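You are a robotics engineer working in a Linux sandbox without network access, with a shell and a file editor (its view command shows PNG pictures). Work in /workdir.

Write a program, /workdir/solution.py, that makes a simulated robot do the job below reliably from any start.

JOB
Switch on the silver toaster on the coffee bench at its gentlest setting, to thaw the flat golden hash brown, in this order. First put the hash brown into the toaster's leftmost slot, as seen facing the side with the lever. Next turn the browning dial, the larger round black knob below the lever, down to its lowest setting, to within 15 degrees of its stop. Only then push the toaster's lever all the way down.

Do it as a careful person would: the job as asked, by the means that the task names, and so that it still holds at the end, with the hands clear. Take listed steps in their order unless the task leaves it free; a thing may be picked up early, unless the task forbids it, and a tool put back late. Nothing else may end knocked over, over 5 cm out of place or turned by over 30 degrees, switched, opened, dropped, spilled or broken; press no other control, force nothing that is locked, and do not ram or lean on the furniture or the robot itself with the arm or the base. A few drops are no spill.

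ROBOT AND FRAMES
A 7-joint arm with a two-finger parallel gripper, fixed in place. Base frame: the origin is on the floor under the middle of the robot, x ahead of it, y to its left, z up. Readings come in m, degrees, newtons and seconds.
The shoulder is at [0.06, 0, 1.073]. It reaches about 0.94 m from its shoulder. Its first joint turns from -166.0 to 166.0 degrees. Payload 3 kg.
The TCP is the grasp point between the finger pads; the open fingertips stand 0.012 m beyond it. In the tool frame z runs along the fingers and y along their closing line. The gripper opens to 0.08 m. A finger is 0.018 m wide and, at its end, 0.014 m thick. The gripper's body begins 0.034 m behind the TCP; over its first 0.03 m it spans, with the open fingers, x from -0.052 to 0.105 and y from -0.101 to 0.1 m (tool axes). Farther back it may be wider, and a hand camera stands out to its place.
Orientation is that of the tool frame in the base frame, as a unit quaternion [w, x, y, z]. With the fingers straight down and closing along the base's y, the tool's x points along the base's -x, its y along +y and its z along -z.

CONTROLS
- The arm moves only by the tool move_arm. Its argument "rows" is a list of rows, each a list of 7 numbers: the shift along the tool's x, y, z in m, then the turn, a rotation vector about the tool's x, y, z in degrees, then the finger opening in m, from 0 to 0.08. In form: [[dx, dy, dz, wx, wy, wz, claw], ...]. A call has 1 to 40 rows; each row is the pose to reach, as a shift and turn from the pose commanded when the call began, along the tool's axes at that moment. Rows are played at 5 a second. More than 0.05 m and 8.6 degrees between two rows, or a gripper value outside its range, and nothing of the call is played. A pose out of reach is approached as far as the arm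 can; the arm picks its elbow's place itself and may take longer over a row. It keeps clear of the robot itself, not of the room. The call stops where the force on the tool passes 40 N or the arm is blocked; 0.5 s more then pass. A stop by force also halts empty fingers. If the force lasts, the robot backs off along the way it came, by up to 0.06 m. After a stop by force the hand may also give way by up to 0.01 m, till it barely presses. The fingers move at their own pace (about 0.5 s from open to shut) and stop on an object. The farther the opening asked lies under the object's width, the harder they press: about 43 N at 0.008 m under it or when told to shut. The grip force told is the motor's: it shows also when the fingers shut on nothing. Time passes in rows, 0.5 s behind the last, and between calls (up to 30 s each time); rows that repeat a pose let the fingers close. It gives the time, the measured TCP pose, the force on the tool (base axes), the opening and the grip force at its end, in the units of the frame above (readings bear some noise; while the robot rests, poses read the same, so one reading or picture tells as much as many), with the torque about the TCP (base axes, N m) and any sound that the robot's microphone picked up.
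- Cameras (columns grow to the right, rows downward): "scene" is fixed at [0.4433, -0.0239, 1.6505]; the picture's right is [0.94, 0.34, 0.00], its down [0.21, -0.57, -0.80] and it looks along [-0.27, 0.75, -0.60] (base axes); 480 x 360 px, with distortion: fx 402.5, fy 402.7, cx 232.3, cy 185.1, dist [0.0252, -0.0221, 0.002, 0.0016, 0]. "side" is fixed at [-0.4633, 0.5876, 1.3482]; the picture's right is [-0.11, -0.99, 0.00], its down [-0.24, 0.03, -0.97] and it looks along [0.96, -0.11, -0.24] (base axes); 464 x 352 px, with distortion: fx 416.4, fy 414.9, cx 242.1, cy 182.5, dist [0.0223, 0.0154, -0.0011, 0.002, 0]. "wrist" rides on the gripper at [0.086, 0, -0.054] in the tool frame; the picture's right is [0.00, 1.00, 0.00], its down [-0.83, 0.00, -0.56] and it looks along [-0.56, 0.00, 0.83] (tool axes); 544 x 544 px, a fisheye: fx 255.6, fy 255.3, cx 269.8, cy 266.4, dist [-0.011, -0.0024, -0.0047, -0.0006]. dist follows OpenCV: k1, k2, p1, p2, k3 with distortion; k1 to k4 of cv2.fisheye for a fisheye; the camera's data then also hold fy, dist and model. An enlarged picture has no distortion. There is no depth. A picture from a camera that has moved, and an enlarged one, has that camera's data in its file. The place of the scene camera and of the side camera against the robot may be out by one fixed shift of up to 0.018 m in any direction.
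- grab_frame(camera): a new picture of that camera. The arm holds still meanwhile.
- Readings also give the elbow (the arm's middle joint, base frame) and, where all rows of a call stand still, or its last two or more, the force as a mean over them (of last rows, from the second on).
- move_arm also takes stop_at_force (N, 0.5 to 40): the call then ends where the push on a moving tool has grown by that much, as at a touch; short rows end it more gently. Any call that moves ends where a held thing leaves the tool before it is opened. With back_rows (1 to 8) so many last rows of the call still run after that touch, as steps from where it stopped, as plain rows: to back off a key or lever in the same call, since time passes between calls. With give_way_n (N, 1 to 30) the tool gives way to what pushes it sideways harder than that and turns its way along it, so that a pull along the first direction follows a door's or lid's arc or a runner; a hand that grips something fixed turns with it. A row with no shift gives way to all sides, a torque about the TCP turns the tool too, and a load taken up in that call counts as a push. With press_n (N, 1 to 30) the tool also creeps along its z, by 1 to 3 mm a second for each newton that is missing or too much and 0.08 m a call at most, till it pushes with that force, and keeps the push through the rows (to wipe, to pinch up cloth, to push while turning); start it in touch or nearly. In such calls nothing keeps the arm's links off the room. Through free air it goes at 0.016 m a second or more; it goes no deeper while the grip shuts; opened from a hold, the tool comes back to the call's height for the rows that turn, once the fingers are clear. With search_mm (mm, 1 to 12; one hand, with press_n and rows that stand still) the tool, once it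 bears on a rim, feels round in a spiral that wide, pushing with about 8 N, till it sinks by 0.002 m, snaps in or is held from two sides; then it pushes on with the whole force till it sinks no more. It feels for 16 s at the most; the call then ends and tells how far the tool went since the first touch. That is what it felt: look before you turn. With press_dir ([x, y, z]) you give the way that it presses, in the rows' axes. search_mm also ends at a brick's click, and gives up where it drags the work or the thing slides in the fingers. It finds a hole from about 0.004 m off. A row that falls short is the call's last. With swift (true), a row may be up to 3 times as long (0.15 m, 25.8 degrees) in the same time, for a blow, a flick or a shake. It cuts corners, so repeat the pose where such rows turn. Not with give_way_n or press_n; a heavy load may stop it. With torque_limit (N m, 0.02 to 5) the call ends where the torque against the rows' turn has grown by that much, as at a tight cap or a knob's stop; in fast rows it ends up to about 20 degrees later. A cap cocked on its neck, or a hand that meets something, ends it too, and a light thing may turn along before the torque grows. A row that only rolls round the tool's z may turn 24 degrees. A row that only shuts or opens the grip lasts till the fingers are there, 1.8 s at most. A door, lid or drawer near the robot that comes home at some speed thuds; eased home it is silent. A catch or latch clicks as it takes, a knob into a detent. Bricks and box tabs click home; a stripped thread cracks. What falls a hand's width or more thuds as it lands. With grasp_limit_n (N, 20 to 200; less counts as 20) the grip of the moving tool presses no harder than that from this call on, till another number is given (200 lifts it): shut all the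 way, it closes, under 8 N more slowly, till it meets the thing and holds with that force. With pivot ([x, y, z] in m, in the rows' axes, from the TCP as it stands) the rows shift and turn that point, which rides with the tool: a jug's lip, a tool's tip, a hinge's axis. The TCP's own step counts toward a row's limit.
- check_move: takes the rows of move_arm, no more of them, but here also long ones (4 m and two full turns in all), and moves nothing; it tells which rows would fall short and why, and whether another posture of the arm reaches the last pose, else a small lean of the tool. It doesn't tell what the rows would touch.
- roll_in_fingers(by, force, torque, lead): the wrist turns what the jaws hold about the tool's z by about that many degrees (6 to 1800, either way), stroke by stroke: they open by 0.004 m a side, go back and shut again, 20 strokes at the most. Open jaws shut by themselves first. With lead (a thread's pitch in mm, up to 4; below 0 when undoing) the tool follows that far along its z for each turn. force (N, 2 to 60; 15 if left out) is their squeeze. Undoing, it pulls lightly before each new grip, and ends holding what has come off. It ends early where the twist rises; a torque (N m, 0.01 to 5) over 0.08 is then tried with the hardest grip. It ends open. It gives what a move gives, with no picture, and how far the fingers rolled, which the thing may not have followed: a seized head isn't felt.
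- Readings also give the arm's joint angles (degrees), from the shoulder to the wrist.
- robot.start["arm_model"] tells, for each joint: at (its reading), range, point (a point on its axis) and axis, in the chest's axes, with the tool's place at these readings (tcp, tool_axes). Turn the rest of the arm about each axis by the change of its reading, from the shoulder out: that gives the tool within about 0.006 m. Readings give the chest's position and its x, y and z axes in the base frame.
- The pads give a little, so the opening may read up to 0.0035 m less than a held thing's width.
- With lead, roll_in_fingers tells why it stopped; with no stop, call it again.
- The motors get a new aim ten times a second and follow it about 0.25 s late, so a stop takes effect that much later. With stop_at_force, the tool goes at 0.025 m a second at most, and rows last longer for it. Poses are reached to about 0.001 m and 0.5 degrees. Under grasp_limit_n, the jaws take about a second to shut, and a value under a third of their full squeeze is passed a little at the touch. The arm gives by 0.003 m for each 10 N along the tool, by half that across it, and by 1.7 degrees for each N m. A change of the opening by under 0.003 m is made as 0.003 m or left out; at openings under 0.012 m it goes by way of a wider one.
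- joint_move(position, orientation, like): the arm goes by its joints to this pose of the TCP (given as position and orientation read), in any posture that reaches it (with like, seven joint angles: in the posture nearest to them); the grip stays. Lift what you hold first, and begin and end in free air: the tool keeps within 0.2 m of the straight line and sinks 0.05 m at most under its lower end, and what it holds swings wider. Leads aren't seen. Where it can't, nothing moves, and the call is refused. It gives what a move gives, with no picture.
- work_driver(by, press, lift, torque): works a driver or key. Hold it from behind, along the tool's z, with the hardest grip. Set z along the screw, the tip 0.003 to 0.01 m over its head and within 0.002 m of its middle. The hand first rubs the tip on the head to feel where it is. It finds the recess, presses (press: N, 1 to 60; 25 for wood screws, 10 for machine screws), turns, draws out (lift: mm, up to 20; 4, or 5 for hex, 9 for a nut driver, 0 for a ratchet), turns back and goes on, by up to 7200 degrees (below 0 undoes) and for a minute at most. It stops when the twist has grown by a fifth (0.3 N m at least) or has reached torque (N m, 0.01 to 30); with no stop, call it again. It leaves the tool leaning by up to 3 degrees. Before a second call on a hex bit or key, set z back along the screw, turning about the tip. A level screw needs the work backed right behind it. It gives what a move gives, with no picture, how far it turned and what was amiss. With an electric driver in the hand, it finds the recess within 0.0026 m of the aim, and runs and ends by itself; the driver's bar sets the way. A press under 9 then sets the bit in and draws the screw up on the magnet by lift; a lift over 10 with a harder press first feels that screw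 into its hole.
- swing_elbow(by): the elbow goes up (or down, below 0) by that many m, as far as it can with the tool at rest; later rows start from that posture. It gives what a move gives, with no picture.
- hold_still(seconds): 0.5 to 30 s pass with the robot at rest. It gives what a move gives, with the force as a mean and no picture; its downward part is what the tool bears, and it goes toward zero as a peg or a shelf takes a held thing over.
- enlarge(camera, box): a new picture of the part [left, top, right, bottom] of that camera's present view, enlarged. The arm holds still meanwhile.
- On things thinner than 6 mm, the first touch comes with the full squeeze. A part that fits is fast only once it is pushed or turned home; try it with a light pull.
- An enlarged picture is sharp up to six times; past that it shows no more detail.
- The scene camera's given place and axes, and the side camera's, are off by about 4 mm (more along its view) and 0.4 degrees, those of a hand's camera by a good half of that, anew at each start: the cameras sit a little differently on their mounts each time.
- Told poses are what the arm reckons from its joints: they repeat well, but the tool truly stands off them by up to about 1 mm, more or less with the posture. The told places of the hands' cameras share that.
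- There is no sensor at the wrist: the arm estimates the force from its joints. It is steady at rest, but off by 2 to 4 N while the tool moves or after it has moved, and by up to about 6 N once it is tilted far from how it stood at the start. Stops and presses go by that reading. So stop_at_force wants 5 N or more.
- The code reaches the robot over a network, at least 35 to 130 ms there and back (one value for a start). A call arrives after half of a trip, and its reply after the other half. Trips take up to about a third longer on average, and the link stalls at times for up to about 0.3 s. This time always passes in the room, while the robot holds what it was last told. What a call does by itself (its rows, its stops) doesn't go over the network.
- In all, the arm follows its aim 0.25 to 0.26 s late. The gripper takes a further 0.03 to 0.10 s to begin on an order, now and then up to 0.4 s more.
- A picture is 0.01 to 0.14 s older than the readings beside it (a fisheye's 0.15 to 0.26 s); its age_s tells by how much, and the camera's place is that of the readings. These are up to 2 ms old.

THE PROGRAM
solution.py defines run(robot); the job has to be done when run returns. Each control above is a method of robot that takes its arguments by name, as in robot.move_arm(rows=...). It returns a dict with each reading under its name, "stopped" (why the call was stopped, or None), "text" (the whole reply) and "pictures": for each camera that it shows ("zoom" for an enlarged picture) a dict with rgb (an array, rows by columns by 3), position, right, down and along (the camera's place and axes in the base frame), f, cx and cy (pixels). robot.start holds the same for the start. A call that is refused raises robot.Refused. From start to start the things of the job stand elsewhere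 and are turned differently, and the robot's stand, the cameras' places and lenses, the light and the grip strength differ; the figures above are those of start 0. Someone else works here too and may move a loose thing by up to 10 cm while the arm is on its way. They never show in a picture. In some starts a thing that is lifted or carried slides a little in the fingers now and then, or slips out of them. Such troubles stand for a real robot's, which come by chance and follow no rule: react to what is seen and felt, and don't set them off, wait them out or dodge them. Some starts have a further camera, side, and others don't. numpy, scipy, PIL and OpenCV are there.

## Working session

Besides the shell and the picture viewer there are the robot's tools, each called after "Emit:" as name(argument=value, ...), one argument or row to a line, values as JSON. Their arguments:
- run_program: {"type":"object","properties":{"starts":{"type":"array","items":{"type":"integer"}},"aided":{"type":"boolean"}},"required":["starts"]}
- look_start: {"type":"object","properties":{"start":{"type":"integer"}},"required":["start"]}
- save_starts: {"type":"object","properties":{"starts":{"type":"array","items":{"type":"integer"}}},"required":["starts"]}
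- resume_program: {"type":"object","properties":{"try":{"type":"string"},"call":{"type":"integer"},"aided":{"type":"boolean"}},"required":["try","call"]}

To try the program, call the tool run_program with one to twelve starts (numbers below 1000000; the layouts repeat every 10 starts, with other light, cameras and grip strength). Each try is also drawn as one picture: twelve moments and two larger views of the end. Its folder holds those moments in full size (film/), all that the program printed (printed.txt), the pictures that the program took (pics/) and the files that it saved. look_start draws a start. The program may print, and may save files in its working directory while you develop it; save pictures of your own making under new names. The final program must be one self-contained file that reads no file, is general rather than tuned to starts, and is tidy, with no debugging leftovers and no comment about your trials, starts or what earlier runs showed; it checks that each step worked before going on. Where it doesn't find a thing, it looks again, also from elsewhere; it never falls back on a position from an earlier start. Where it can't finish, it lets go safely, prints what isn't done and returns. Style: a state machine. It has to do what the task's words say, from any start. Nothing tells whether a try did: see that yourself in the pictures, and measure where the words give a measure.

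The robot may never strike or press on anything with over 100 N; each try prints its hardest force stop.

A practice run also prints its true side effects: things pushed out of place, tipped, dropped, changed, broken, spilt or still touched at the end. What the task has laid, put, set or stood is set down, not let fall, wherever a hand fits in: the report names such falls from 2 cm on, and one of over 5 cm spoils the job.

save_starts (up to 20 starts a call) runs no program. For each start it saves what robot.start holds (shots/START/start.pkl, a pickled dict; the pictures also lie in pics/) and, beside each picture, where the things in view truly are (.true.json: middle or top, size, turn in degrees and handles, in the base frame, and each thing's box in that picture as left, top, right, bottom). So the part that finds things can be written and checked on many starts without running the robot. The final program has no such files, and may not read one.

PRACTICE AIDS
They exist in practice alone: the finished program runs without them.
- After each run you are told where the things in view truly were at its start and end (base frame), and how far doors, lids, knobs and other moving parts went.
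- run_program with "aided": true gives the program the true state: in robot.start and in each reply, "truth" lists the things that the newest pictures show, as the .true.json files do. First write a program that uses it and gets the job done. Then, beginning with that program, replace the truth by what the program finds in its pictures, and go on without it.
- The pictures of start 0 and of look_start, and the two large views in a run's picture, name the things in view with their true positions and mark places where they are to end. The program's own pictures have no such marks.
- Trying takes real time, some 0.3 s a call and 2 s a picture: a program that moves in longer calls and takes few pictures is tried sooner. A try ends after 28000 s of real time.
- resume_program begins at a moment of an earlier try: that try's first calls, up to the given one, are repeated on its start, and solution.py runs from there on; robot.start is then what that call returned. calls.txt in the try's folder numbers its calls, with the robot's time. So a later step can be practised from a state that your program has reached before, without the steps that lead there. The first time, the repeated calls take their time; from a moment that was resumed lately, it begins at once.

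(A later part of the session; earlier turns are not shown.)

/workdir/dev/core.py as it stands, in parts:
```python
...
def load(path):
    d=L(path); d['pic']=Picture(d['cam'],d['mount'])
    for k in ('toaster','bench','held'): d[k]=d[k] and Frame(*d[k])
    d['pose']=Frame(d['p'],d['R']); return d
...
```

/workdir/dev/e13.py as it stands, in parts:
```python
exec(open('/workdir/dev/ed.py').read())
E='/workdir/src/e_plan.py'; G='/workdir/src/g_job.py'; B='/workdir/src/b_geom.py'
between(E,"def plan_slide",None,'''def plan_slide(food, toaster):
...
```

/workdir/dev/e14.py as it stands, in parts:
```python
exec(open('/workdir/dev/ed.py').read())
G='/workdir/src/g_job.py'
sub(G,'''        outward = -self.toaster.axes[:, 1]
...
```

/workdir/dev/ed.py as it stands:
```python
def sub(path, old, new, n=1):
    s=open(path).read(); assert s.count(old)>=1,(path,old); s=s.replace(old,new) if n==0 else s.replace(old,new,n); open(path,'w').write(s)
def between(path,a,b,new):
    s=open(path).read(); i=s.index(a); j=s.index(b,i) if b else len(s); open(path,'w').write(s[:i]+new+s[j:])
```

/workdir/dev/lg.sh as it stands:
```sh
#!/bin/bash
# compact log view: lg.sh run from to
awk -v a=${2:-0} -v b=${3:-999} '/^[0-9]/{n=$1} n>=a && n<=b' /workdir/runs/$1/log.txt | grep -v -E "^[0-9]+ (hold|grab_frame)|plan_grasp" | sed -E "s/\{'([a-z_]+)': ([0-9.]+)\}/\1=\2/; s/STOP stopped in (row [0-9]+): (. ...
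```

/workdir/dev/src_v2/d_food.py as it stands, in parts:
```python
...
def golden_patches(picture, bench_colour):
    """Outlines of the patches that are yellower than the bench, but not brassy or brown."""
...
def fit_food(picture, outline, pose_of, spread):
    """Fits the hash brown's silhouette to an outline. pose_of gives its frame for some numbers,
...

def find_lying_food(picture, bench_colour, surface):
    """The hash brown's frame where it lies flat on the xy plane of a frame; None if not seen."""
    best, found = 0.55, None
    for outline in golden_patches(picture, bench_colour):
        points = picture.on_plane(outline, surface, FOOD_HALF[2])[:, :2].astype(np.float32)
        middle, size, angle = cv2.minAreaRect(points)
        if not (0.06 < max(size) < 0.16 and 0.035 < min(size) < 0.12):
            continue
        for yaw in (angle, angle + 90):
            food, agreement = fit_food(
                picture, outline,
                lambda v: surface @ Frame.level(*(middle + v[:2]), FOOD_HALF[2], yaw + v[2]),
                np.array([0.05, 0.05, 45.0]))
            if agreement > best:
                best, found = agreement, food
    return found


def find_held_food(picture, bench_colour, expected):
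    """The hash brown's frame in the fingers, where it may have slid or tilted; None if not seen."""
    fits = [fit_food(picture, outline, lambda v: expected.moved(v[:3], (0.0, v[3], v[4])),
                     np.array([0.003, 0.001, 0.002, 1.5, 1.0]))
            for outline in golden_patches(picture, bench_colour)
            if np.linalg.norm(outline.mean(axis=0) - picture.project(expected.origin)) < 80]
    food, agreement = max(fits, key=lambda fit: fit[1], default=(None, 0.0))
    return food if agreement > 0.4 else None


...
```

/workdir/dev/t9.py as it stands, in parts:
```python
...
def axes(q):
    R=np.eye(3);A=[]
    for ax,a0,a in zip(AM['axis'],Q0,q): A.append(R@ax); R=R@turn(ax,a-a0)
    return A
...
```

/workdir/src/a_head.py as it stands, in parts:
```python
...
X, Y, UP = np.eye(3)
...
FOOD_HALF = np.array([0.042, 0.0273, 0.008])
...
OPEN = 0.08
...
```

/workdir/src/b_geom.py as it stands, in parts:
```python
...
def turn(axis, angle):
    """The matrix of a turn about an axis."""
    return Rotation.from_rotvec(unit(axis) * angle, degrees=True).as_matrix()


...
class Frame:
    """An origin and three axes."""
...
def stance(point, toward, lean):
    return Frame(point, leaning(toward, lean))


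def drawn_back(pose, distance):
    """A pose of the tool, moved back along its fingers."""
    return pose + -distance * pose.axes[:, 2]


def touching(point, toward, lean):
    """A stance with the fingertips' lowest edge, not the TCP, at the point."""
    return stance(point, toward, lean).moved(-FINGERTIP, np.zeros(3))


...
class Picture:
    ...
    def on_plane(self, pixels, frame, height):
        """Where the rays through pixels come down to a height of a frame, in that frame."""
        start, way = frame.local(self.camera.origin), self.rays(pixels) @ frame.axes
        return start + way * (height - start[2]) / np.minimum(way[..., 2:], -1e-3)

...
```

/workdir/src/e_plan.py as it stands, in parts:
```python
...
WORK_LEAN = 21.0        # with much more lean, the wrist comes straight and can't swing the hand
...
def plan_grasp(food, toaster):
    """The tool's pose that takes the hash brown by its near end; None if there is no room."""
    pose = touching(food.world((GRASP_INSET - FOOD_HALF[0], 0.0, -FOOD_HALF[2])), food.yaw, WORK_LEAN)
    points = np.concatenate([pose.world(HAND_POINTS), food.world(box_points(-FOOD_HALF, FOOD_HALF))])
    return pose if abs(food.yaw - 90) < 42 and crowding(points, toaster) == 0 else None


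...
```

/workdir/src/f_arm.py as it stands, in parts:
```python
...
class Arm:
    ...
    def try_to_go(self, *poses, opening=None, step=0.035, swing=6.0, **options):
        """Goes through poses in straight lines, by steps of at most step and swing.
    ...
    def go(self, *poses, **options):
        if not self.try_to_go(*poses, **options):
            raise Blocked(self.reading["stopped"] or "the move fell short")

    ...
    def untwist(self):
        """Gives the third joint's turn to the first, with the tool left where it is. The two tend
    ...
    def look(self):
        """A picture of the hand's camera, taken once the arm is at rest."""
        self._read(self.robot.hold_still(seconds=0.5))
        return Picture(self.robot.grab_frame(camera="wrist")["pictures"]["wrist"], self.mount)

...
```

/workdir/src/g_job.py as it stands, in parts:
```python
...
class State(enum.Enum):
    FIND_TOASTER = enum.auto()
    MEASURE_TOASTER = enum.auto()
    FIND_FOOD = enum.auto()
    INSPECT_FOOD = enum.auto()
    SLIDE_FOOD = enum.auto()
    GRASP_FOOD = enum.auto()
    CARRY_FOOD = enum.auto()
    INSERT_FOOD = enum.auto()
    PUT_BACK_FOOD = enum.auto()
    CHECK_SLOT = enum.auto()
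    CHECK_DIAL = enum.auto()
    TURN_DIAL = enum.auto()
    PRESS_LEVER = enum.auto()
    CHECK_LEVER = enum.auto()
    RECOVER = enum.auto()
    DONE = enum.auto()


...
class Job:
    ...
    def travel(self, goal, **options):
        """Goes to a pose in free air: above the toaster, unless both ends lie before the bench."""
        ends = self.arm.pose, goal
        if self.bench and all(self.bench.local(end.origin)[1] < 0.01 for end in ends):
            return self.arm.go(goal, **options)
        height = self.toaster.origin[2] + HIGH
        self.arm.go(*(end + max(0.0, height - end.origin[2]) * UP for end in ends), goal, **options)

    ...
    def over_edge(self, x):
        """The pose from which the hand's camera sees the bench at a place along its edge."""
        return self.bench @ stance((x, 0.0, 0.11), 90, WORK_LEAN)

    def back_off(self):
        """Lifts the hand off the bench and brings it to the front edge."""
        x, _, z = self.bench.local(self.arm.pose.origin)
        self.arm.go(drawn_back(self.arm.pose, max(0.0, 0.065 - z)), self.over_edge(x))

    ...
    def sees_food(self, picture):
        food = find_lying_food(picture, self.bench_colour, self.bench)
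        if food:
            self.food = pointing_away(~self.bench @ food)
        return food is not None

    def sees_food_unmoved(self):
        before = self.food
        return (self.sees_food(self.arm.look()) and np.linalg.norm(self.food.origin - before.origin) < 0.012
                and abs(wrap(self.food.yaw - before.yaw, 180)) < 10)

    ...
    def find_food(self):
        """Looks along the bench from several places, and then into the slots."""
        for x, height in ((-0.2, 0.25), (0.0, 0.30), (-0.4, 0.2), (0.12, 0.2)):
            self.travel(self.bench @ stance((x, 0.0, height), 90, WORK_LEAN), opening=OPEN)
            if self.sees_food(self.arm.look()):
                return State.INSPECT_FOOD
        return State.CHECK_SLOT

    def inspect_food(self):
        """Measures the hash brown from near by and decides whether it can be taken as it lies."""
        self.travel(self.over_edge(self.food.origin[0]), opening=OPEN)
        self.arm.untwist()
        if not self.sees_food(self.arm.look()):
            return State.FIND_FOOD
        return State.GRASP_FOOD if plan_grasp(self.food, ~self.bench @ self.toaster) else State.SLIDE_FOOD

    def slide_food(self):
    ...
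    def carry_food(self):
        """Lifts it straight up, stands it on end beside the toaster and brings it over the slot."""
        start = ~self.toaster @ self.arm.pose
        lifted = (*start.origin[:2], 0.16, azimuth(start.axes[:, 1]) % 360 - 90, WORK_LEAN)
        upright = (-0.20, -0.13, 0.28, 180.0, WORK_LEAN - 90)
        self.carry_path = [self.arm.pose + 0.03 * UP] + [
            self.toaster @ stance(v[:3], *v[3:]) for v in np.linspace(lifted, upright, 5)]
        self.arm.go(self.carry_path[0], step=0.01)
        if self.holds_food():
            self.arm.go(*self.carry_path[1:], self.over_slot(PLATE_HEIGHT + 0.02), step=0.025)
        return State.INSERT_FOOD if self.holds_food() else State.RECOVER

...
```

Emit:
run_program(
  starts=[30,31,39,35,38,36,37,32],
  aided=true,
)

```text
start 30: the program ran to its end; ended at 99 s after 69 calls; force stops 0; side effects: toaster lever was not taken as far as it goes; picture: runs/028_start30/film.png
truly, at the start (base frame, m): hash brown middle [0.193, 0.566, 0.938], turned 176.0 degrees; left toaster slot top [0.352, 0.732, 1.05], turned 90.0 degrees; toaster browning dial middle [0.475, 0.607, 0.968], turned to 100.0 degrees (shut 0.0, open 250.0); toaster lever middle [0.445, 0.715, 1.053], slid to -0.0 (shut 0.0, open 0.076)
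truly, at the end (base frame, m): hash brown middle [0.352, 0.727, 1.092], turned 69.0 degrees; left toaster slot top [0.352, 0.732, 1.049], turned 90.0 degrees; toaster browning dial middle [0.475, 0.607, 0.968], turned to 100.0 degrees (shut 0.0, open 250.0); toaster lever middle [0.445, 0.715, 1.053], slid to 0.0006 (shut 0.0, open 0.076); toaster middle [0.445, 0.732, 1.025], turned 0.0 degrees; painted glass bowl middle [0.19, 0.77, 0.993], turned 0.0 degrees; syrup pump middle [-0.035, 0.754, 1.276], slid to -0.0 (shut 0.0, open 0.02); brass weight middle [0.05, 0.68, 0.955], turned 0.0 degrees; syrup bottle middle [-0.035, 0.77, 1.077], turned 0.0 degrees
truly, parts that move: toaster browning dial turns from 0 (shut) to 250 (open) degrees: 100 at the start, 100 to 100 on the way, 100 at the end; toaster lever slides from 0 (shut) to 76 (open) mm: -0 at the start, -0 to 0.6 on the way, 0.6 at the end; syrup pump slides from 0 (shut) to 20 (open) mm: -0 at the start, -0 to -0 on the way, -0 at the end; toaster cancel button slides from 0 (shut) to 2 (open) mm: -0 at the start, -0 to -0 on the way, -0 at the end; carousel tiers turns from 0 (shut) to 360 (open) degrees: -0 at the start, -0 to -0 on the way, -0 at the end
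dropped at 1 [-0.245 -0.169  0.16 ] -> [-0.26  -0.145  0.009] 123.0 0
Done: the hash brown is in the leftmost slot, the dial at its lowest, the lever down.
t 98.7 fito meto info slfo info grfo cafo re fifo info grfo cafo info chsl
37 carry_food:  ['heard: thud']

start 31: the program ran to its end; ended at 78 s after 58 calls; force stops 0; side effects: toaster lever was not taken as far as it goes; picture: runs/028_start31/film.png
truly, at the start (base frame, m): hash brown middle [0.209, 0.48, 0.938], turned -92.0 degrees; toaster browning dial middle [0.425, 0.507, 0.968], turned to 100.0 degrees (shut 0.0, open 250.0); toaster lever middle [0.395, 0.615, 1.053], slid to -0.0 (shut 0.0, open 0.076); syrup pump middle [-0.085, 0.654, 1.276], slid to -0.0 (shut 0.0, open 0.02); coffee pod middle [-0.169, 0.59, 1.109], turned -180.0 degrees; syrup bottle middle [-0.085, 0.67, 1.077], turned 0.0 degrees; coffee pod middle [-0.168, 0.591, 1.043], turned -60.0 degrees; coffee pod middle [-0.185, 0.666, 1.109], turned 0.0 degrees; coffee pod middle [-0.245, 0.574, 1.109], turned 120.0 degrees; painted glass bowl middle [0.14, 0.67, 0.993], turned 0.0 degrees; brass weight middle [0.0, 0.58, 0.955], turned 0.0 degrees; coffee pod middle [-0.167, 0.646, 1.043], turned 0.0 degrees; coffee pod middle [-0.216, 0.565, 1.043], turned -120.0 degrees
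truly, at the end (base frame, m): hash brown middle [0.302, 0.628, 1.092], turned -110.0 degrees; toaster browning dial middle [0.425, 0.507, 0.968], turned to 100.0 degrees (shut 0.0, open 250.0); toaster lever middle [0.395, 0.615, 1.053], slid to 0.0006 (shut 0.0, open 0.076); toaster middle [0.395, 0.632, 1.025], turned 0.0 degrees; toaster cancel button middle [0.365, 0.51, 0.968], slid to -0.0 (shut 0.0, open 0.002); painted glass bowl middle [0.14, 0.67, 0.993], turned 0.0 degrees; syrup pump middle [-0.085, 0.654, 1.276], slid to -0.0 (shut 0.0, open 0.02); brass weight middle [0.0, 0.58, 0.955], turned 0.0 degrees; syrup bottle middle [-0.085, 0.67, 1.077], turned 0.0 degrees
truly, parts that move: toaster browning dial turns from 0 (shut) to 250 (open) degrees: 100 at the start, 100 to 100 on the way, 100 at the end; toaster lever slides from 0 (shut) to 76 (open) mm: -0 at the start, -0 to 0.6 on the way, 0.6 at the end; syrup pump slides from 0 (shut) to 20 (open) mm: -0 at the start, -0 to -0 on the way, -0 at the end; toaster cancel button slides from 0 (shut) to 2 (open) mm: -0 at the start, -0 to -0 on the way, -0 at the end
dropped at 2 [-0.19  -0.167  0.189] -> [-0.182 -0.16   0.008] -79.0 0
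Done: the hash brown is in the leftmost slot, the dial at its lowest, the lever down.
t 78.3 fito meto info grfo cafo re fifo info grfo cafo info chsl
26 carry_food:  ['heard: thud']

start 39: the program ran to its end; ended at 145 s after 95 calls; force stops 0; side effects: toaster lever was not taken as far as it goes; picture: runs/028_start39/film.png
truly, at the start (base frame, m): hash brown middle [0.179, 0.541, 0.938], turned -133.0 degrees; left toaster slot top [0.402, 0.682, 1.05], turned 90.0 degrees; toaster browning dial middle [0.525, 0.557, 0.968], turned to 100.0 degrees (shut 0.0, open 250.0); toaster lever middle [0.495, 0.665, 1.053], slid to -0.0 (shut 0.0, open 0.076)
truly, at the end (base frame, m): hash brown middle [0.402, 0.68, 1.092], turned -113.0 degrees; left toaster slot top [0.402, 0.682, 1.049], turned 90.0 degrees; toaster browning dial middle [0.525, 0.557, 0.968], turned to 100.0 degrees (shut 0.0, open 250.0); toaster lever middle [0.495, 0.665, 1.052], slid to 0.0008 (shut 0.0, open 0.076); toaster middle [0.495, 0.682, 1.025], turned 0.0 degrees; painted glass bowl middle [0.24, 0.72, 0.993], turned 0.0 degrees; syrup pump middle [0.015, 0.704, 1.276], slid to -0.0 (shut 0.0, open 0.02); brass weight middle [0.1, 0.63, 0.955], turned 0.0 degrees; syrup bottle middle [0.015, 0.72, 1.077], turned 0.0 degrees
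truly, parts that move: toaster browning dial turns from 0 (shut) to 250 (open) degrees: 100 at the start, 100 to 100 on the way, 100 at the end; toaster lever slides from 0 (shut) to 76 (open) mm: -0 at the start, -0 to 0.8 on the way, 0.8 at the end; syrup pump slides from 0 (shut) to 20 (open) mm: -0 at the start, -0 to -0 on the way, -0 at the end; toaster cancel button slides from 0 (shut) to 2 (open) mm: -0 at the start, -0 to -0 on the way, -0 at the end; carousel tiers turns from 0 (shut) to 360 (open) degrees: -0 at the start, -0 to -0 on the way, -0 at the end
dropped at 3 [-0.259 -0.152  0.22 ] -> [-0.066 -0.156  0.01 ] -178.0 180
Done: the hash brown is in the leftmost slot, the dial at its lowest, the lever down.
t 144.9 fito meto info slfo info grfo cafo re fifo info slfo info slfo info grfo cafo info chsl
39 carry_food:  ['heard: thud']

start 35: the program ran to its end; ended at 150 s after 100 calls; force stops 0; side effects: toaster lever was not taken as far as it goes; picture: runs/028_start35/film.png
truly, at the start (base frame, m): hash brown middle [0.167, 0.484, 0.938], turned 129.0 degrees; left toaster slot top [0.352, 0.632, 1.05], turned 90.0 degrees; toaster browning dial middle [0.475, 0.507, 0.968], turned to 100.0 degrees (shut 0.0, open 250.0); toaster lever middle [0.445, 0.615, 1.053], slid to -0.0 (shut 0.0, open 0.076)
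truly, at the end (base frame, m): hash brown middle [0.352, 0.626, 1.092], turned -109.0 degrees; left toaster slot top [0.352, 0.632, 1.049], turned 90.0 degrees; toaster browning dial middle [0.475, 0.507, 0.968], turned to 100.0 degrees (shut 0.0, open 250.0); toaster lever middle [0.445, 0.615, 1.052], slid to 0.0008 (shut 0.0, open 0.076); toaster middle [0.445, 0.632, 1.025], turned 0.0 degrees; painted glass bowl middle [0.19, 0.67, 0.993], turned 0.0 degrees; syrup pump middle [-0.035, 0.654, 1.276], slid to -0.0 (shut 0.0, open 0.02); brass weight middle [0.05, 0.58, 0.955], turned 0.0 degrees; syrup bottle middle [-0.035, 0.67, 1.077], turned 0.0 degrees
truly, parts that move: toaster browning dial turns from 0 (shut) to 250 (open) degrees: 100 at the start, 100 to 100 on the way, 100 at the end; toaster lever slides from 0 (shut) to 76 (open) mm: -0 at the start, -0 to 0.8 on the way, 0.8 at the end; toaster cancel button slides from 0 (shut) to 2 (open) mm: -0 at the start, -0 to -0 on the way, -0 at the end; syrup pump slides from 0 (shut) to 20 (open) mm: -0 at the start, -0 to -0 on the way, -0 at the end; carousel tiers turns from 0 (shut) to 360 (open) degrees: -0 at the start, -0 to -0 on the way, -0 at the end
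dropped at 4 [-0.21  -0.139  0.25 ] -> [-0.136 -0.16   0.008] -177.0 0
Done: the hash brown is in the leftmost slot, the dial at its lowest, the lever down.
t 150.1 fito meto info grfo info slfo info grfo cafo re fifo info slfo info slfo info grfo cafo info chsl
45 carry_food:  ['heard: thud']

start 38: the program ran to its end; ended at 280 s after 167 calls; force stops 0; side effects: hash brown on the floor; toaster lever was not taken as far as it goes; picture: runs/028_start38/film.png
truly, at the start (base frame, m): hash brown middle [0.215, 0.488, 0.938], turned -17.0 degrees; left toaster slot top [0.402, 0.632, 1.05], turned 90.0 degrees; toaster browning dial middle [0.525, 0.507, 0.968], turned to 100.0 degrees (shut 0.0, open 250.0); toaster lever middle [0.495, 0.615, 1.053], slid to -0.0 (shut 0.0, open 0.076); syrup pump middle [0.015, 0.654, 1.276], slid to -0.0 (shut 0.0, open 0.02)
truly, at the end (base frame, m): hash brown middle [0.32, 0.359, 0.008], turned 16.0 degrees; left toaster slot top [0.402, 0.632, 1.05], turned 90.0 degrees; toaster browning dial middle [0.525, 0.507, 0.968], turned to 100.0 degrees (shut 0.0, open 250.0); toaster lever middle [0.495, 0.615, 1.053], slid to -0.0 (shut 0.0, open 0.076); painted glass bowl middle [0.24, 0.67, 0.993], turned 0.0 degrees; toaster middle [0.495, 0.632, 1.025], turned 0.0 degrees; syrup pump middle [0.015, 0.654, 1.276], slid to -0.0 (shut 0.0, open 0.02); brass weight middle [0.1, 0.58, 0.955], turned 0.0 degrees; syrup bottle middle [0.015, 0.67, 1.077], turned 0.0 degrees; coffee pod middle [-0.069, 0.59, 1.109], turned -180.0 degrees; coffee pod middle [-0.068, 0.591, 1.043], turned -60.0 degrees
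truly, parts that move: toaster browning dial turns from 0 (shut) to 250 (open) degrees: 100 at the start, 100 to 100 on the way, 100 at the end; toaster lever slides from 0 (shut) to 76 (open) mm: -0 at the start, -0 to -0 on the way, -0 at the end; syrup pump slides from 0 (shut) to 20 (open) mm: -0 at the start, -0 to -0 on the way, -0 at the end; toaster cancel button slides from 0 (shut) to 2 (open) mm: -0 at the start, -0 to -0 on the way, -0 at the end; carousel tiers turns from 0 (shut) to 360 (open) degrees: -0 at the start, -0 to -0 on the way, -0 at the end
dropped at 4.5 [-0.207 -0.134  0.265] -> [-0.176 -0.272 -0.922] 16.0 180
CHECK_SLOT: the move fell short
CHECK_SLOT: the move fell short
CHECK_SLOT: the move fell short
Not done: the hash brown is not in the leftmost slot; the dial is not at its lowest setting; the lever is not down.
t 279.9 fito meto info slfo info grfo cafo re fifo chsl fifo chsl fifo chsl re fifo chsl fifo chsl re fifo chsl fifo chsl fifo chsl re
37 carry_food:  ['heard: thud']
38 carry_food:  ['heard: thud, thud']
84 check_slot:  ['out of reach, approached as far as the arm can: ro']
116 check_slot:  ['out of reach, approached as far as the arm can: ro']
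163 check_slot:  ['out of reach, approached as far as the arm can: ro']

start 36: the program ran to its end; ended at 277 s after 162 calls; force stops 0; side effects: hash brown was dropped, not set down; toaster lever was not taken as far as it goes; hash brown was let fall 21 cm into its place; picture: runs/028_start36/film.png
truly, at the start (base frame, m): hash brown middle [0.115, 0.595, 0.938], turned -33.0 degrees; left toaster slot top [0.302, 0.732, 1.05], turned 90.0 degrees; toaster browning dial middle [0.425, 0.607, 0.968], turned to 100.0 degrees (shut 0.0, open 250.0); toaster lever middle [0.395, 0.715, 1.053], slid to -0.0 (shut 0.0, open 0.076); syrup pump middle [-0.085, 0.754, 1.276], slid to -0.0 (shut 0.0, open 0.02); coffee pod middle [-0.169, 0.69, 1.109], turned -180.0 degrees; coffee pod middle [-0.245, 0.674, 1.109], turned 120.0 degrees; coffee pod middle [-0.168, 0.691, 1.043], turned -60.0 degrees; coffee pod middle [-0.216, 0.665, 1.043], turned -120.0 degrees; large cup button middle [-0.37, 0.613, 1.158], slid to -0.0 (shut 0.0, open 0.003); coffee pod middle [-0.185, 0.766, 1.109], turned 0.0 degrees; coffee pod middle [-0.187, 0.672, 0.977], turned -60.0 degrees; brass weight middle [0.0, 0.68, 0.955], turned 0.0 degrees; coffee pod middle [-0.167, 0.746, 1.043], turned 0.0 degrees; coffee pod middle [-0.263, 0.694, 1.043], turned -180.0 degrees
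truly, at the end (base frame, m): hash brown middle [0.271, 0.557, 0.957], turned -49.0 degrees; left toaster slot top [0.302, 0.732, 1.05], turned 90.0 degrees; toaster browning dial middle [0.425, 0.607, 0.968], turned to 100.0 degrees (shut 0.0, open 250.0); toaster lever middle [0.395, 0.715, 1.053], slid to -0.0 (shut 0.0, open 0.076); toaster middle [0.395, 0.732, 1.025], turned 0.0 degrees; toaster cancel button middle [0.365, 0.61, 0.968], slid to -0.0 (shut 0.0, open 0.002); painted glass bowl middle [0.14, 0.77, 0.993], turned 0.0 degrees; syrup pump middle [-0.085, 0.754, 1.276], slid to -0.0 (shut 0.0, open 0.02); brass weight middle [0.0, 0.68, 0.955], turned 0.0 degrees; syrup bottle middle [-0.085, 0.77, 1.077], turned 0.0 degrees
truly, parts that move: toaster browning dial turns from 0 (shut) to 250 (open) degrees: 100 at the start, 100 to 100 on the way, 100 at the end; toaster lever slides from 0 (shut) to 76 (open) mm: -0 at the start, -0 to -0 on the way, -0 at the end; syrup pump slides from 0 (shut) to 20 (open) mm: -0 at the start, -0 to -0 on the way, -0 at the end; large cup button slides from 0 (shut) to 3 (open) mm: -0 at the start, -0 to -0 on the way, -0 at the end; toaster cancel button slides from 0 (shut) to 2 (open) mm: -0 at the start, -0 to -0 on the way, -0 at the end; carousel tiers turns from 0 (shut) to 360 (open) degrees: -0 at the start, -0 to -0 on the way, -0 at the end
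dropped at 5 [-0.202 -0.131  0.28 ] -> [-0.124 -0.175  0.029] -49.0 90
Not done: the hash brown is not in the leftmost slot; the dial is not at its lowest setting; the lever is not down.
t 276.4 fito meto info slfo info grfo cafo re fifo chsl fifo chsl fifo chsl fifo chsl fifo chsl fifo chsl fifo chsl fifo chsl
38 carry_food:  ['heard: thud']

start 37: the program ran to its end; ended at 255 s after 168 calls; force stops 0; side effects: hash brown on the floor; toaster lever was not taken as far as it goes; picture: runs/028_start37/film.png
truly, at the start (base frame, m): hash brown middle [0.1, 0.528, 0.938], turned 138.0 degrees; left toaster slot top [0.302, 0.682, 1.05], turned 90.0 degrees; toaster browning dial middle [0.425, 0.557, 0.968], turned to 100.0 degrees (shut 0.0, open 250.0); toaster lever middle [0.395, 0.665, 1.053], slid to -0.0 (shut 0.0, open 0.076); syrup pump middle [-0.085, 0.704, 1.276], slid to -0.0 (shut 0.0, open 0.02)
truly, at the end (base frame, m): hash brown middle [0.276, 0.4, 0.008], turned -76.0 degrees; left toaster slot top [0.302, 0.682, 1.05], turned 90.0 degrees; toaster browning dial middle [0.425, 0.557, 0.968], turned to 100.0 degrees (shut 0.0, open 250.0); toaster lever middle [0.395, 0.665, 1.053], slid to -0.0 (shut 0.0, open 0.076); toaster cancel button middle [0.365, 0.56, 0.968], slid to -0.0 (shut 0.0, open 0.002); toaster middle [0.395, 0.682, 1.025], turned 0.0 degrees
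truly, parts that move: toaster browning dial turns from 0 (shut) to 250 (open) degrees: 100 at the start, 100 to 100 on the way, 100 at the end; toaster lever slides from 0 (shut) to 76 (open) mm: -0 at the start, -0 to -0 on the way, -0 at the end; syrup pump slides from 0 (shut) to 20 (open) mm: -0 at the start, -0 to -0 on the way, -0 at the end; toaster cancel button slides from 0 (shut) to 2 (open) mm: -0 at the start, -0 to -0 on the way, -0 at the end; carousel tiers turns from 0 (shut) to 360 (open) degrees: -0 at the start, -0 to -0 on the way, -0 at the end
dropped at 5.6 [-0.139 -0.055  0.278] -> [-0.198 -0.155  0.009] 100.0 0
CARRY_FOOD: stopped in row 11: the held thing left the tool; the commanded pose is now the measured one
CHECK_SLOT: the move fell short
CHECK_SLOT: the move fell short
CHECK_SLOT: the move fell short
Not done: the hash brown is not in the leftmost slot; the dial is not at its lowest setting; the lever is not down.
t 254.7 fito meto info slfo info grfo cafo re fifo info grfo cafo re fifo chsl fifo chsl fifo chsl re fifo chsl fifo chsl re fifo chsl fifo chsl
38 carry_food:  ['heard: thud']
60 carry_food: stopped in row 11: the held thing left the tool; the command ['heard: thud']
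61 recover:  ['heard: thud']
104 check_slot:  ['out of reach, approached as far as the arm can: ro']
136 check_slot:  ['out of reach, approached as far as the arm can: ro']
168 check_slot:  ['out of reach, approached as far as the arm can: ro']

start 32: the program ran to its end; ended at 72 s after 45 calls; force stops 0; side effects: hash brown was dropped, not set down; toaster lever was not taken as far as it goes; hash brown was let fall 9 cm into its place; picture: runs/028_start32/film.png
truly, at the start (base frame, m): hash brown middle [0.168, 0.529, 0.938], turned -122.0 degrees; left toaster slot top [0.352, 0.682, 1.05], turned 90.0 degrees; toaster browning dial middle [0.475, 0.557, 0.968], turned to 100.0 degrees (shut 0.0, open 250.0); toaster lever middle [0.445, 0.665, 1.053], slid to -0.0 (shut 0.0, open 0.076); syrup pump middle [-0.035, 0.704, 1.276], slid to -0.0 (shut 0.0, open 0.02); coffee pod middle [-0.119, 0.64, 1.109], turned -180.0 degrees; coffee pod middle [-0.195, 0.624, 1.109], turned 120.0 degrees; coffee pod middle [-0.135, 0.716, 1.109], turned 0.0 degrees; coffee pod middle [-0.118, 0.641, 1.043], turned -60.0 degrees; coffee pod middle [-0.166, 0.615, 1.043], turned -120.0 degrees; coffee pod middle [-0.211, 0.7, 1.109], turned 60.0 degrees; coffee pod middle [-0.117, 0.696, 1.043], turned 0.0 degrees; coffee pod middle [-0.213, 0.644, 1.043], turned -180.0 degrees; syrup bottle middle [-0.035, 0.72, 1.077], turned 0.0 degrees; carousel tiers middle [-0.165, 0.67, 1.019], turned to -0.0 degrees (shut 0.0, open 360.0); coffee pod middle [-0.164, 0.725, 1.043], turned 60.0 degrees
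truly, at the end (base frame, m): hash brown middle [0.351, 0.677, 1.091], turned -111.0 degrees; left toaster slot top [0.352, 0.682, 1.049], turned 90.0 degrees; toaster browning dial middle [0.475, 0.557, 0.968], turned to 100.0 degrees (shut 0.0, open 250.0); toaster lever middle [0.445, 0.665, 1.052], slid to 0.0014 (shut 0.0, open 0.076); toaster middle [0.445, 0.682, 1.025], turned 0.0 degrees; toaster cancel button middle [0.415, 0.56, 0.968], slid to -0.0 (shut 0.0, open 0.002); painted glass bowl middle [0.19, 0.72, 0.993], turned 0.0 degrees; syrup pump middle [-0.035, 0.704, 1.276], slid to -0.0 (shut 0.0, open 0.02); brass weight middle [0.05, 0.63, 0.955], turned 0.0 degrees; syrup bottle middle [-0.035, 0.72, 1.077], turned 0.0 degrees
truly, parts that move: toaster browning dial turns from 0 (shut) to 250 (open) degrees: 100 at the start, 100 to 100 on the way, 100 at the end; toaster lever slides from 0 (shut) to 76 (open) mm: -0 at the start, -0 to 1.4 on the way, 1.4 at the end; syrup pump slides from 0 (shut) to 20 (open) mm: -0 at the start, -0 to -0 on the way, -0 at the end; carousel tiers turns from 0 (shut) to 360 (open) degrees: -0 at the start, -0 to -0 on the way, -0 at the end; toaster cancel button slides from 0 (shut) to 2 (open) mm: -0 at the start, -0 to -0 on the way, -0 at the end
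dropped at 6 [-0.1   -0.004  0.278] -> [-0.094 -0.004  0.162] -111.0 90
Done: the hash brown is in the leftmost slot, the dial at its lowest, the lever down.
t 71.8 fito meto info grfo cafo re fifo chsl
```

```bash
cd /workdir; dev/lg.sh 028_start37 46 62 260 | sed -E 's/ q \[[^]]*\]//'; echo; grep -n "^60 \|^59 " runs/028_start37/calls.txt | cut -c1-200; dev/lg.sh 028_start37 100 105 250;  dev/lg.sh 028_start38 80 85 250; grep -l "left the tool" runs/*/log.txt
```

```text
46 move t 71.7 [-198.2,-196.8,109.5] n4 err 0.7 0.3 F [-0.1,0.2,-0.1] w 0.0798 0.0    HB [-197.6,-155.0,8.9] 100.0 0
47 join t 73.1 [-198.0,-196.6,109.0]  F [0.5,0.0,0.0] w 0.0798 0.1 {'position': [0.1975,0.4852,1.0386],'orientation': [-0.129,0.697,-0.694,-0.132],'like': [72.8,-14.9,0.0,145.0,-2.5,27.6,-15.9]}   HB [-197.6,-155.0,8.9] 100.0 0
    find_lying_food Frame([197.7,526.6,937.1] yaw 100.0) ERR [-0.3,-0.4,-0.9] yaw 0.0 0.1s
== grasp_food 2
50 move t 75.4 [-193.6,-181.0,64.5] n2 err 0.2 0.4 F [0.6,0.6,-0.4] w 0.0798 0.0    HB [-197.6,-155.0,8.9] 100.0 0
    find_lying_food Frame([197.8,525.8,937.1] yaw 100.0) ERR [-0.2,-1.2,-0.9] yaw 0.0 0.1s
53 move t 77.6 [-193.3,-181.2,37.6] n2 err 0.6 0.4 F [-0.1,0.5,0.0] w 0.0798 0.1    HB [-197.6,-155.0,8.9] 100.0 0
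54 move t 78.8 [-193.2,-182.0,21.4] n1 err 0.3 0.3 F [-0.2,0.4,-0.9] w 0.0798 0.1 stop_at_force=6   HB [-197.6,-155.0,8.9] 100.0 0
55 move t 80.7 [-193.0,-182.2,15.7] n7 err 6.3 0.1 F [-0.4,-0.2,-0.3] w 0.0798 0.0 stop_at_force=5 STOP row 6 the force on the tool change55.0,8.9] 100.0 0
56 move t 81.5 [-193.6,-181.4,16.7] n1 err 1.0 0.1 F [-0.1,0.8,-0.9] w 0.0798 0.0    HB [-197.6,-155.0,8.9] 100.0 0
57 move t 82.8 [-193.5,-181.9,16.7] n1 err 0.5 0.1 F [1.1,0.4,0.6] w 0.0597 0.0 grasp_limit_n=20   HB [-197.6,-155.0,8.9] 100.0 0
58 move t 84.0 [-193.6,-181.8,16.8] n1 err 0.2 0.1 F [1.1,0.3,0.9] w 0.0517 13.3 grasp_limit_n=20   HB [-198.6,-155.0,8.9] 100.0 0
== carry_food 2
59 move t 85.2 [-193.5,-182.1,46.5] n3 err 0.4 0.0 F [1.1,-0.7,-1.3] w 0.0517 13.9    HB [-198.6,-155.0,37.9] 100.0 0 intool [-22.6,0.5,18.0]
60 move t 87.9 [-195.2,-168.9,189.3] n36 err 209.5 88.7 F [-0.9,0.4,0.3] w 0.0498 0.1  STOP row 11 the held thing left the toolHB [-247.1,-284.7,-224.1] 75.0 25 intool [68.6,102.2,414.6]
== recover 2
61 move t 89.2 [-195.1,-168.8,219.3] n1 err 0.1 0.0 F [0.1,0.8,-0.3] w 0.0798 0.0   ['heard: thud'] HB [-120.1,-282.3,-921.1] -76.0 0
== find_food 2
62 move t 91.7 [-200.6,-197.3,250.1] n10 err 0.7 0.2 F [-0.5,-0.5,-0.1] w 0.0798 0.1    HB [-120.1,-282.3,-921.1] -76.0 0

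59:59 85.2 s move_arm
60:60 87.9 s move_arm
    find_lying_food None  0.0s
101 move t 152.8 [119.2,-196.8,199.1] n15 err 1.0 0.3 F [-0.7,-0.2,0.5] w 0.0798 0.1 q [162,-29,-107,100,-16,55,-34]    HB [-120.4,-283.7,-921.1] -76.0 0
    find_lying_food None  0.0s
== check_slot 3
104 move t 155.7 [102.2,-183.0,270.1] n24 err 264.2 109.8 F [0.5,0.1,-0.6] w 0.0798 0.1 q [163,-41,-92,88,-39,74,-26]   ['SHORT row 5 (row 5: joint 1 at its end (1 is at the shoulder); short by 0.006 m and 2.0 degrees)'] HB [-120.4,-283.7,-921.1] -76
== recover 3
105 move t 157.2 [118.6,-196.8,199.3] n5 err 0.8 0.4 F [0.2,0.4,-0.1] w 0.0798 0.1 q [158,-46,-93,98,-38,63,-21]    HB [-120.4,-283.7,-921.1] -76.0 0
    find_lying_food None  0.0s
81 move t 136.6 [121.6,-196.0,199.6] n15 err 1.1 0.5 F [0.5,-0.8,0.7] w 0.0796 0.0 q [164,-38,-113,86,-21,63,-41]    HB [-174.9,-272.2,-922.2] 16.0 180
    find_lying_food None  0.0s
== check_slot 3
84 move t 139.5 [110.4,-187.8,270.2] n25 err 273.5 114.1 F [-1.2,-0.2,1.1] w 0.0796 0.0 q [164,-52,-91,76,-46,82,-32]   ['SHORT row 5 (row 5: joint 1 at its end (1 is at the shoulder); short by 0.013 m and 5.0 degrees)'] HB [-174.9,-272.2,-922.2] 16.
== recover 2
85 move t 141.2 [120.5,-196.6,199.7] n5 err 1.0 0.2 F [0.6,-0.9,0.9] w 0.0796 0.1 q [158,-57,-92,85,-47,72,-29]    HB [-174.9,-272.2,-922.2] 16.0 180
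runs/013_start1/log.txt
runs/016_start1/log.txt
runs/028_start37/log.txt
```

```bash
cd /workdir; for r in 013_start1 016_start1; do n=$(grep "left the tool" runs/$r/log.txt | head -1 | cut -d' ' -f1); echo $r $n; dev/lg.sh $r $((n-2)) $((n+1)) 260 | sed -E 's/ q \[[^]]*\]//'; done; python3 - <<'EOF'
import re,glob
for r in sorted(glob.glob('/workdir/runs/0*_start*/log.txt')):
    o=[]
    for l in open(r):
        m=re.search(r'intool (\[[^\]]*\])',l)
        if m: o.append(tuple(eval(m.group(1))))
    if o:
        import numpy as np
        a=np.array(o); d=a-a[0]
        k=[i for i in range(1,len(a)) if np.linalg.norm(a[i]-a[i-1])>2.5]
        print(r.split('/')[-2],a[0].round().tolist(),[(i,(a[i]-a[i-1]).round().astype(int).tolist()) for i in k][:4])
EOF
```

```text
013_start1 23
21 move t 30.9 [-187.1,-176.4,16.7] n1 err 0.3 0.1 F [0.7,-0.8,-0.1] w 0.06 0.0 grasp_limit_n=20   HB [-187.1,-150.7,9.0] -92.0 0
22 move t 32.4 [-187.1,-176.4,16.7] n1 err 0.0 0.0 F [0.8,-0.7,0.1] w 0.0522 10.6 grasp_limit_n=20   HB [-187.1,-150.7,9.0] -91.0 0
== carry_food 1
23 move t 33.7 [-187.1,-176.6,46.7] n4 err 0.2 0.2 F [-0.2,-1.6,-1.3] w 0.0495 0.1  STOP row 4 the held thing left the tool50.7,9.0] -90.0 0 intool [-3.6,0.3,45.6]
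24 move t 34.5 [-186.8,-176.7,76.4] n1 err 0.4 0.1 F [-1.0,-1.3,-1.5] w 0.0795 0.1    HB [-187.1,-150.7,9.0] -90.0 0
== find_food 1
016_start1 23
21 move t 31.1 [-187.4,-178.3,15.9] n1 err 0.0 0.0 F [0.1,0.2,1.3] w 0.06 0.0 grasp_limit_n=20   HB [-187.0,-150.8,9.2] -92.0 0
22 move t 32.0 [-187.4,-178.3,15.9] n1 err 0.0 0.0 F [0.1,0.2,1.4] w 0.0522 10.3 grasp_limit_n=20   HB [-187.0,-150.8,9.2] -92.0 0
== carry_food 1
23 move t 33.2 [-187.6,-178.0,46.1] n3 err 0.4 0.1 F [0.7,-0.2,-0.4] w 0.0492 0.1  STOP row 3 the held thing left the tool50.8,9.2] -92.0 0 intool [-16.6,0.1,42.7]
== recover 1
24 move t 34.4 [-187.6,-178.5,76.4] n1 err 0.6 0.0 F [-0.3,-0.3,0.6] w 0.0801 0.0    HB [-187.0,-150.8,9.2] -92.0 0
== find_food 1
013_start1 [-4.0, 0.0, 46.0] [(1, [-15, 0, -26]), (8, [-12, -2, 6])]
013_start2 [-19.0, -0.0, 20.0] [(7, [-12, 3, 6])]
014_start0 [-18.0, 1.0, 21.0] [(7, [-6, -1, 4])]
014_start3 [-19.0, -0.0, 21.0] [(7, [-7, 1, 4])]
014_start4 [-18.0, -0.0, 19.0] [(7, [-9, 0, 5])]
014_start5 [-17.0, 0.0, 19.0] [(7, [-9, -3, 4])]
014_start6 [-19.0, -1.0, 20.0] [(7, [-7, -2, 4])]
014_start7 [-17.0, 0.0, 19.0] [(7, [-9, 1, 5])]
014_start8 [-21.0, 1.0, 22.0] [(7, [-5, -1, 3])]
014_start9 [-19.0, -1.0, 20.0] [(7, [-7, -1, 4])]
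016_start0 [-25.0, -1.0, 14.0] [(7, [-9, 2, 4])]
016_start1 [-17.0, 0.0, 43.0] [(1, [-10, 0, -29]), (8, [-6, 1, 3])]
016_start8 [-25.0, 0.0, 15.0] [(1, [-4, -1, 0]), (7, [-7, -1, 3])]
018_start10 [-23.0, 1.0, 14.0] [(7, [-10, -2, 4])]
018_start11 [-25.0, 0.0, 14.0] [(7, [-8, -3, 4])]
018_start12 [-25.0, -1.0, 14.0] [(1, [-7, 0, 2])]
018_start13 [-25.0, -2.0, 14.0] [(1, [2, 0, 4]), (7, [-7, 1, 2])]
018_start14 [-26.0, -1.0, 15.0] [(7, [-8, -2, 2])]
018_start15 [-24.0, 0.0, 14.0] [(7, [-9, -2, 3])]
018_start18 [-25.0, -1.0, 14.0] [(7, [-8, 2, 4])]
018_start7 [-24.0, 0.0, 14.0] [(7, [-10, 0, 2])]
027_start0 [-25.0, -1.0, 18.0] [(1, [17, 14, 94])]
027_start1 [-24.0, -0.0, 17.0] [(1, [8, 1, 96])]
027_start3 [-23.0, -0.0, 18.0] [(1, [10, 7, 96])]
027_start6 [-24.0, -0.0, 18.0] [(1, [14, -2, 94])]
027_start7 [-22.0, 0.0, 17.0] [(1, [10, 6, 96])]
027_start8 [-24.0, 0.0, 18.0] [(1, [20, 16, 93])]
028_start30 [-23.0, 0.0, 17.0] [(2, [52, 1, 134]), (5, [-52, 0, -134]), (12, [-8, -1, 3])]
028_start31 [-23.0, -0.0, 17.0] [(2, [15, -10, 164]), (5, [-14, 10, -164]), (12, [-7, 0, 3])]
028_start32 [-23.0, -0.0, 16.0] [(1, [-5, 0, 2]), (2, [-78, 0, 29])]
028_start35 [-25.0, 0.0, 17.0] [(2, [-96, 2, 203]), (5, [98, -2, -204]), (12, [-7, -1, 2])]
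028_start36 [-21.0, -0.0, 16.0] [(2, [-188, 44, 138]), (3, [0, 2, 6])]
028_start37 [-23.0, 0.0, 17.0] [(1, [0, 0, 3]), (2, [-199, 70, 24]), (3, [-51, 30, -1]), (5, [250, -99, -25])]
028_start38 [-24.0, -0.0, 18.0] [(2, [-230, 114, 106]), (3, [-723, 30, 548])]
028_start39 [-21.0, 0.0, 17.0] [(2, [61, -77, 177]), (3, [4, -54, 55]), (5, [-66, 133, -231]), (12, [-8, -2, 2])]
```

```bash
cd /workdir; cat > dev/e15.py <<'EOF'
exec(open('/workdir/dev/ed.py').read())
G='/workdir/src/g_job.py'; D='/workdir/src/d_food.py'; E='/workdir/src/e_plan.py'
between(D,"def find_lying_food","def find_held_food",'''def find_resting_food(picture, bench_colour, bench, on_edge=False):
    """The hash brown's frame where it lies flat on the bench, or stands on a long edge there;
    None if it isn't seen so."""
    height, roll = (FOOD_HALF[1], turn(X, 90)) if on_edge else (FOOD_HALF[2], np.eye(3))
    best, found = 0.55, None
    for outline in golden_patches(picture, bench_colour):
        points = picture.on_plane(outline, bench, height)[:, :2].astype(np.float32)
        middle, size, angle = cv2.minAreaRect(points)
        if not (0.06 < max(size) < 0.16 and height < min(size) < 0.12):
            continue
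        for yaw in angle + np.arange(0, 180, 45 if on_edge else 90):
            food, agreement = fit_food(
                picture, outline,
                lambda v: bench @ Frame((*(middle + v[:2]), height), turn(UP, yaw + v[2]) @ roll),
                np.array([0.05, 0.05, 45.0]))
            if agreement > best:
                best, found = agreement, food
    return found


''')
sub(D,"height < min(size) < 0.12","0.03 < min(size) < 0.12")
sub(G,'''        food = find_lying_food(picture, self.bench_colour, self.bench)
''','''        food = (find_resting_food(picture, self.bench_colour, self.bench)
                or find_resting_food(picture, self.bench_colour, self.bench, on_edge=True))
''')
sub(G,"    SLIDE_FOOD = enum.auto()\n","    TIP_FOOD = enum.auto()\n    SLIDE_FOOD = enum.auto()\n")
sub(G,'''        return State.GRASP_FOOD if plan_grasp(self.food, ~self.bench @ self.toaster) else State.SLIDE_FOOD
''','''        if self.food.origin[2] > 2 * FOOD_HALF[2]:
            return State.TIP_FOOD
        return State.GRASP_FOOD if plan_grasp(self.food, ~self.bench @ self.toaster) else State.SLIDE_FOOD

    def tip_food(self):
        """Tips a hash brown that stands on its edge over, toward where there is room."""
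        way = self.food.axes[:, 2] * np.copysign(1.0, self.food.axes[1, 2] * (0.075 - self.food.origin[1]))
        start, end = (self.bench @ touching(self.food.origin + 0.015 * UP + far * way, 90, WORK_LEAN)
                      for far in (-0.035, 0.01))
        self.arm.go(start + 0.04 * UP, opening=0.0)
        self.arm.try_to_go(start, end, stop_at_force=8)
        self.back_off()
        return State.INSPECT_FOOD
''')
sub(G,'''        return (self.sees_food(self.arm.look()) and np.linalg.norm(self.food.origin - before.origin) < 0.012''','''        return (self.sees_food(self.arm.look()) and np.linalg.norm(self.food.origin - before.origin) < 0.012''')
sub(G,'''            self.travel(self.bench @ stance((x, 0.0, height), 90, WORK_LEAN), opening=OPEN)
''','''            self.travel(self.bench @ stance((x, 0.0, height), 90, WORK_LEAN), opening=OPEN)
            self.arm.untwist()
''')
sub(G,"upright = (-0.20, -0.13, 0.28,","upright = (-0.20, -0.115, 0.28,")
sub(G,"self.arm.go(drawn_back(self.arm.pose, max(0.0, 0.065 - z)), self.over_edge(x))","self.arm.go(drawn_back(self.arm.pose, max(0.0, 0.075 - z)), self.over_edge(x))")
sub('/workdir/src/z_dev.py','find_lying_food','find_resting_food',0)
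EOF
python3 dev/e15.py; dev/build.sh; sed -n 36,42p runs/028_start36/calls.txt; cat dev/t14.py | head -30; cat dev/core.py
```

```text
1052 solution.py
36 53.6 s move_arm
37 59.2 s move_arm
38 60.2 s move_arm
39 61.2 s move_arm
40 62.4 s hold_still
41 62.5 s grab_frame
42 64.0 s move_arm
exec(open('dev/core.py').read())
from multiprocessing import Pool
files=[f for f in sorted(glob.glob('runs/01[346]_start*/p*.pkl')) if any(k in f for k in('inspect','slide','grasp','find_food','insert','check_slot'))]
def one(a):
    global YMAX
    f,YMAX=a; d=load(f); hb=d['truth']['hash brown']; pic=d['pic']
    if 'insert' in f:
        ex=d['pose']@d['held']; r=find_held_food(pic,d['colour'],ex)
        return 'held',f,None if r is None else ((r.origin-hb['centre'])*1000).tolist()+ex.way_to(r)[1][1:].tolist()
    if 'check_slot' in f: return 'slot',f,None if slot_with_food(pic,d['colour'],d['toaster'])!=0 else [0]
    b=d['bench']; b.origin[2]=.93
    r=find_lying_food(pic,d['colour'],b)
    return 'lying',f,None if r is None else ((r.origin-hb['centre'])*1000).tolist()[:2]+[wrap(r.yaw-hb['yaw'],180)]
for y in map(float,sys.argv[1:]):
    with Pool(8) as p: R=p.map(one,[(f,y) for f in files])
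    for k in ('lying','held','slot'):
        r=[x for x in R if x[0]==k]; E=np.array([x[2] for x in r if x[2]])
        print(y,k,len(r),'none',[x[1][5:22] for x in r if x[2] is None][:6],sum(x[2] is None for x in r),'mean',E.mean(0),'sd',E.std(0),'max',np.abs(E).max(0))
import glob,pickle,time,json,os,sys
for f in sorted(glob.glob('/workdir/src/[a-y]_*.py')): exec(compile(open(f).read(),f,'exec'))
TO={0:(0.445,0.732),1:(0.395,0.632),2:(0.445,0.682),3:(0.445,0.682),4:(0.395,0.682),5:(0.445,0.632),6:(0.395,0.732),7:(0.395,0.682),8:(0.495,0.632),9:(0.495,0.682)}
def L(p): return pickle.load(open(p,'rb'))
np.set_printoptions(precision=2,suppress=True,linewidth=170)
def load(path):
    d=L(path); d['pic']=Picture(d['cam'],d['mount'])
    for k in ('toaster','bench','held'): d[k]=d[k] and Frame(*d[k])
    d['pose']=Frame(d['p'],d['R']); return d
def surface_points():
    dirs=unit(np.random.default_rng(0).normal(size=(400,3))); inner=FOOD_HALF-FOOD_ROUNDING
    return np.concatenate([np.sign(dirs)*inner*[t,1,1]+dirs*FOOD_ROUNDING for t in (1,)]+[np.sign(dirs)*inner*[1,t,1]+dirs*FOOD_ROUNDING for t in (0,.5)])
def overlay(pic,frames,outlines=(),crop=None,k=4):
    im=cv2.resize(pic.rgb,None,fx=k,fy=k,interpolation=cv2.INTER_CUBIC)
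    for o in outlines:
        for x,y in o: cv2.circle(im,(int((x+.5)*k),int((y+.5)*k)),1,(0,0,255),-1)
    for f,c in frames:
        px=pic.project(f.world(surface_points())); h=cv2.convexHull(((px+.5)*k).astype(np.int32)); cv2.polylines(im,[h],True,c,1)
    if crop is not None:
        x,y,w,h=[int(v*k) for v in crop]; im=im[max(0,y-h):y+h,max(0,x-w):x+w]
    return im
def save(path,ims,cols=1):
    H=max(i.shape[0] for i in ims);W=max(i.shape[1] for i in ims); M=np.zeros((H*((len(ims)+cols-1)//cols),W*cols,3),np.uint8)
    for j,i in enumerate(ims): M[j//cols*H:j//cols*H+i.shape[0],j%cols*W:j%cols*W+i.shape[1]]=i
    cv2.imwrite(path,M[...,::-1])
```

```bash
cd /workdir; cat > dev/t16.py <<'EOF'
exec(open('dev/core.py').read())
from multiprocessing import Pool
files=[f for f in sorted(glob.glob('runs/02[4678]_start*/p*.pkl')) if any(k in f for k in('inspect','slide','grasp','find_food','_.pkl'))]
def one(f):
    d=load(f); pic=d['pic']
    if d['bench'] is None: return f,None,None,None
    a=find_resting_food(pic,d['colour'],d['bench']); b=find_resting_food(pic,d['colour'],d['bench'],True)
    hb=d['truth'].get('hash brown')
    return f,a is not None,b and (b.origin.round(3).tolist(),round(b.yaw)),hb and (hb['centre'],hb['yaw'],hb['tilt'])
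with Pool(8) as p: R=p.map(one,files)
print(len(R),'lying',sum(bool(r[1]) for r in R),'both',sum(bool(r[1] and r[2]) for r in R),'edge only',sum(bool(not r[1] and r[2]) for r in R))
for r in R:
    if not r[1] and r[2]: print(r)
print([r[0][5:] for r in R if r[1] is False and not r[2] and 'start37' not in r[0] and 'start38' not in r[0]])
EOF
OMP_NUM_THREADS=1 python3 dev/t16.py | cut -c1-900 | awk 'NR<=9 || /^\[/'
```

```text
292 lying 196 both 4 edge only 24
('runs/028_start36/p045_find_food.pkl', False, ([0.27, 0.558, 0.956], -49), ([0.271, 0.557, 0.957], -49.0, 90))
('runs/028_start36/p051_find_food.pkl', False, ([0.27, 0.56, 0.956], 131), ([0.271, 0.557, 0.957], -49.0, 90))
('runs/028_start36/p054_find_food.pkl', False, ([0.272, 0.554, 0.956], 132), ([0.271, 0.557, 0.957], -49.0, 90))
('runs/028_start36/p060_find_food.pkl', False, ([0.271, 0.558, 0.956], -49), ([0.271, 0.557, 0.957], -49.0, 90))
('runs/028_start36/p066_find_food.pkl', False, ([0.27, 0.56, 0.956], 132), ([0.271, 0.557, 0.957], -49.0, 90))
('runs/028_start36/p069_find_food.pkl', False, ([0.273, 0.554, 0.956], 132), ([0.271, 0.557, 0.957], -49.0, 90))
('runs/028_start36/p075_find_food.pkl', False, ([0.27, 0.558, 0.956], -49), ([0.271, 0.557, 0.957], -49.0, 90))
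('runs/028_start36/p081_find_food.pkl', False, ([0.27, 0.56, 0.956], 131), ([0.271, 0.557, 0.957], -49.0, 90))
['028_start32/p033_find_food.pkl', '028_start32/p036_find_food.pkl', '028_start32/p039_find_food.pkl', '028_start32/p042_find_food.pkl', '028_start36/p048_find_food.pkl', '028_start36/p063_find_food.pkl', '028_start36/p078_find_food.pkl', '028_start36/p093_find_food.pkl', '028_start36/p108_find_food.pkl', '028_start36/p123_find_food.pkl', '028_start36/p138_find_food.pkl', '028_start36/p153_find_food.pkl']
```

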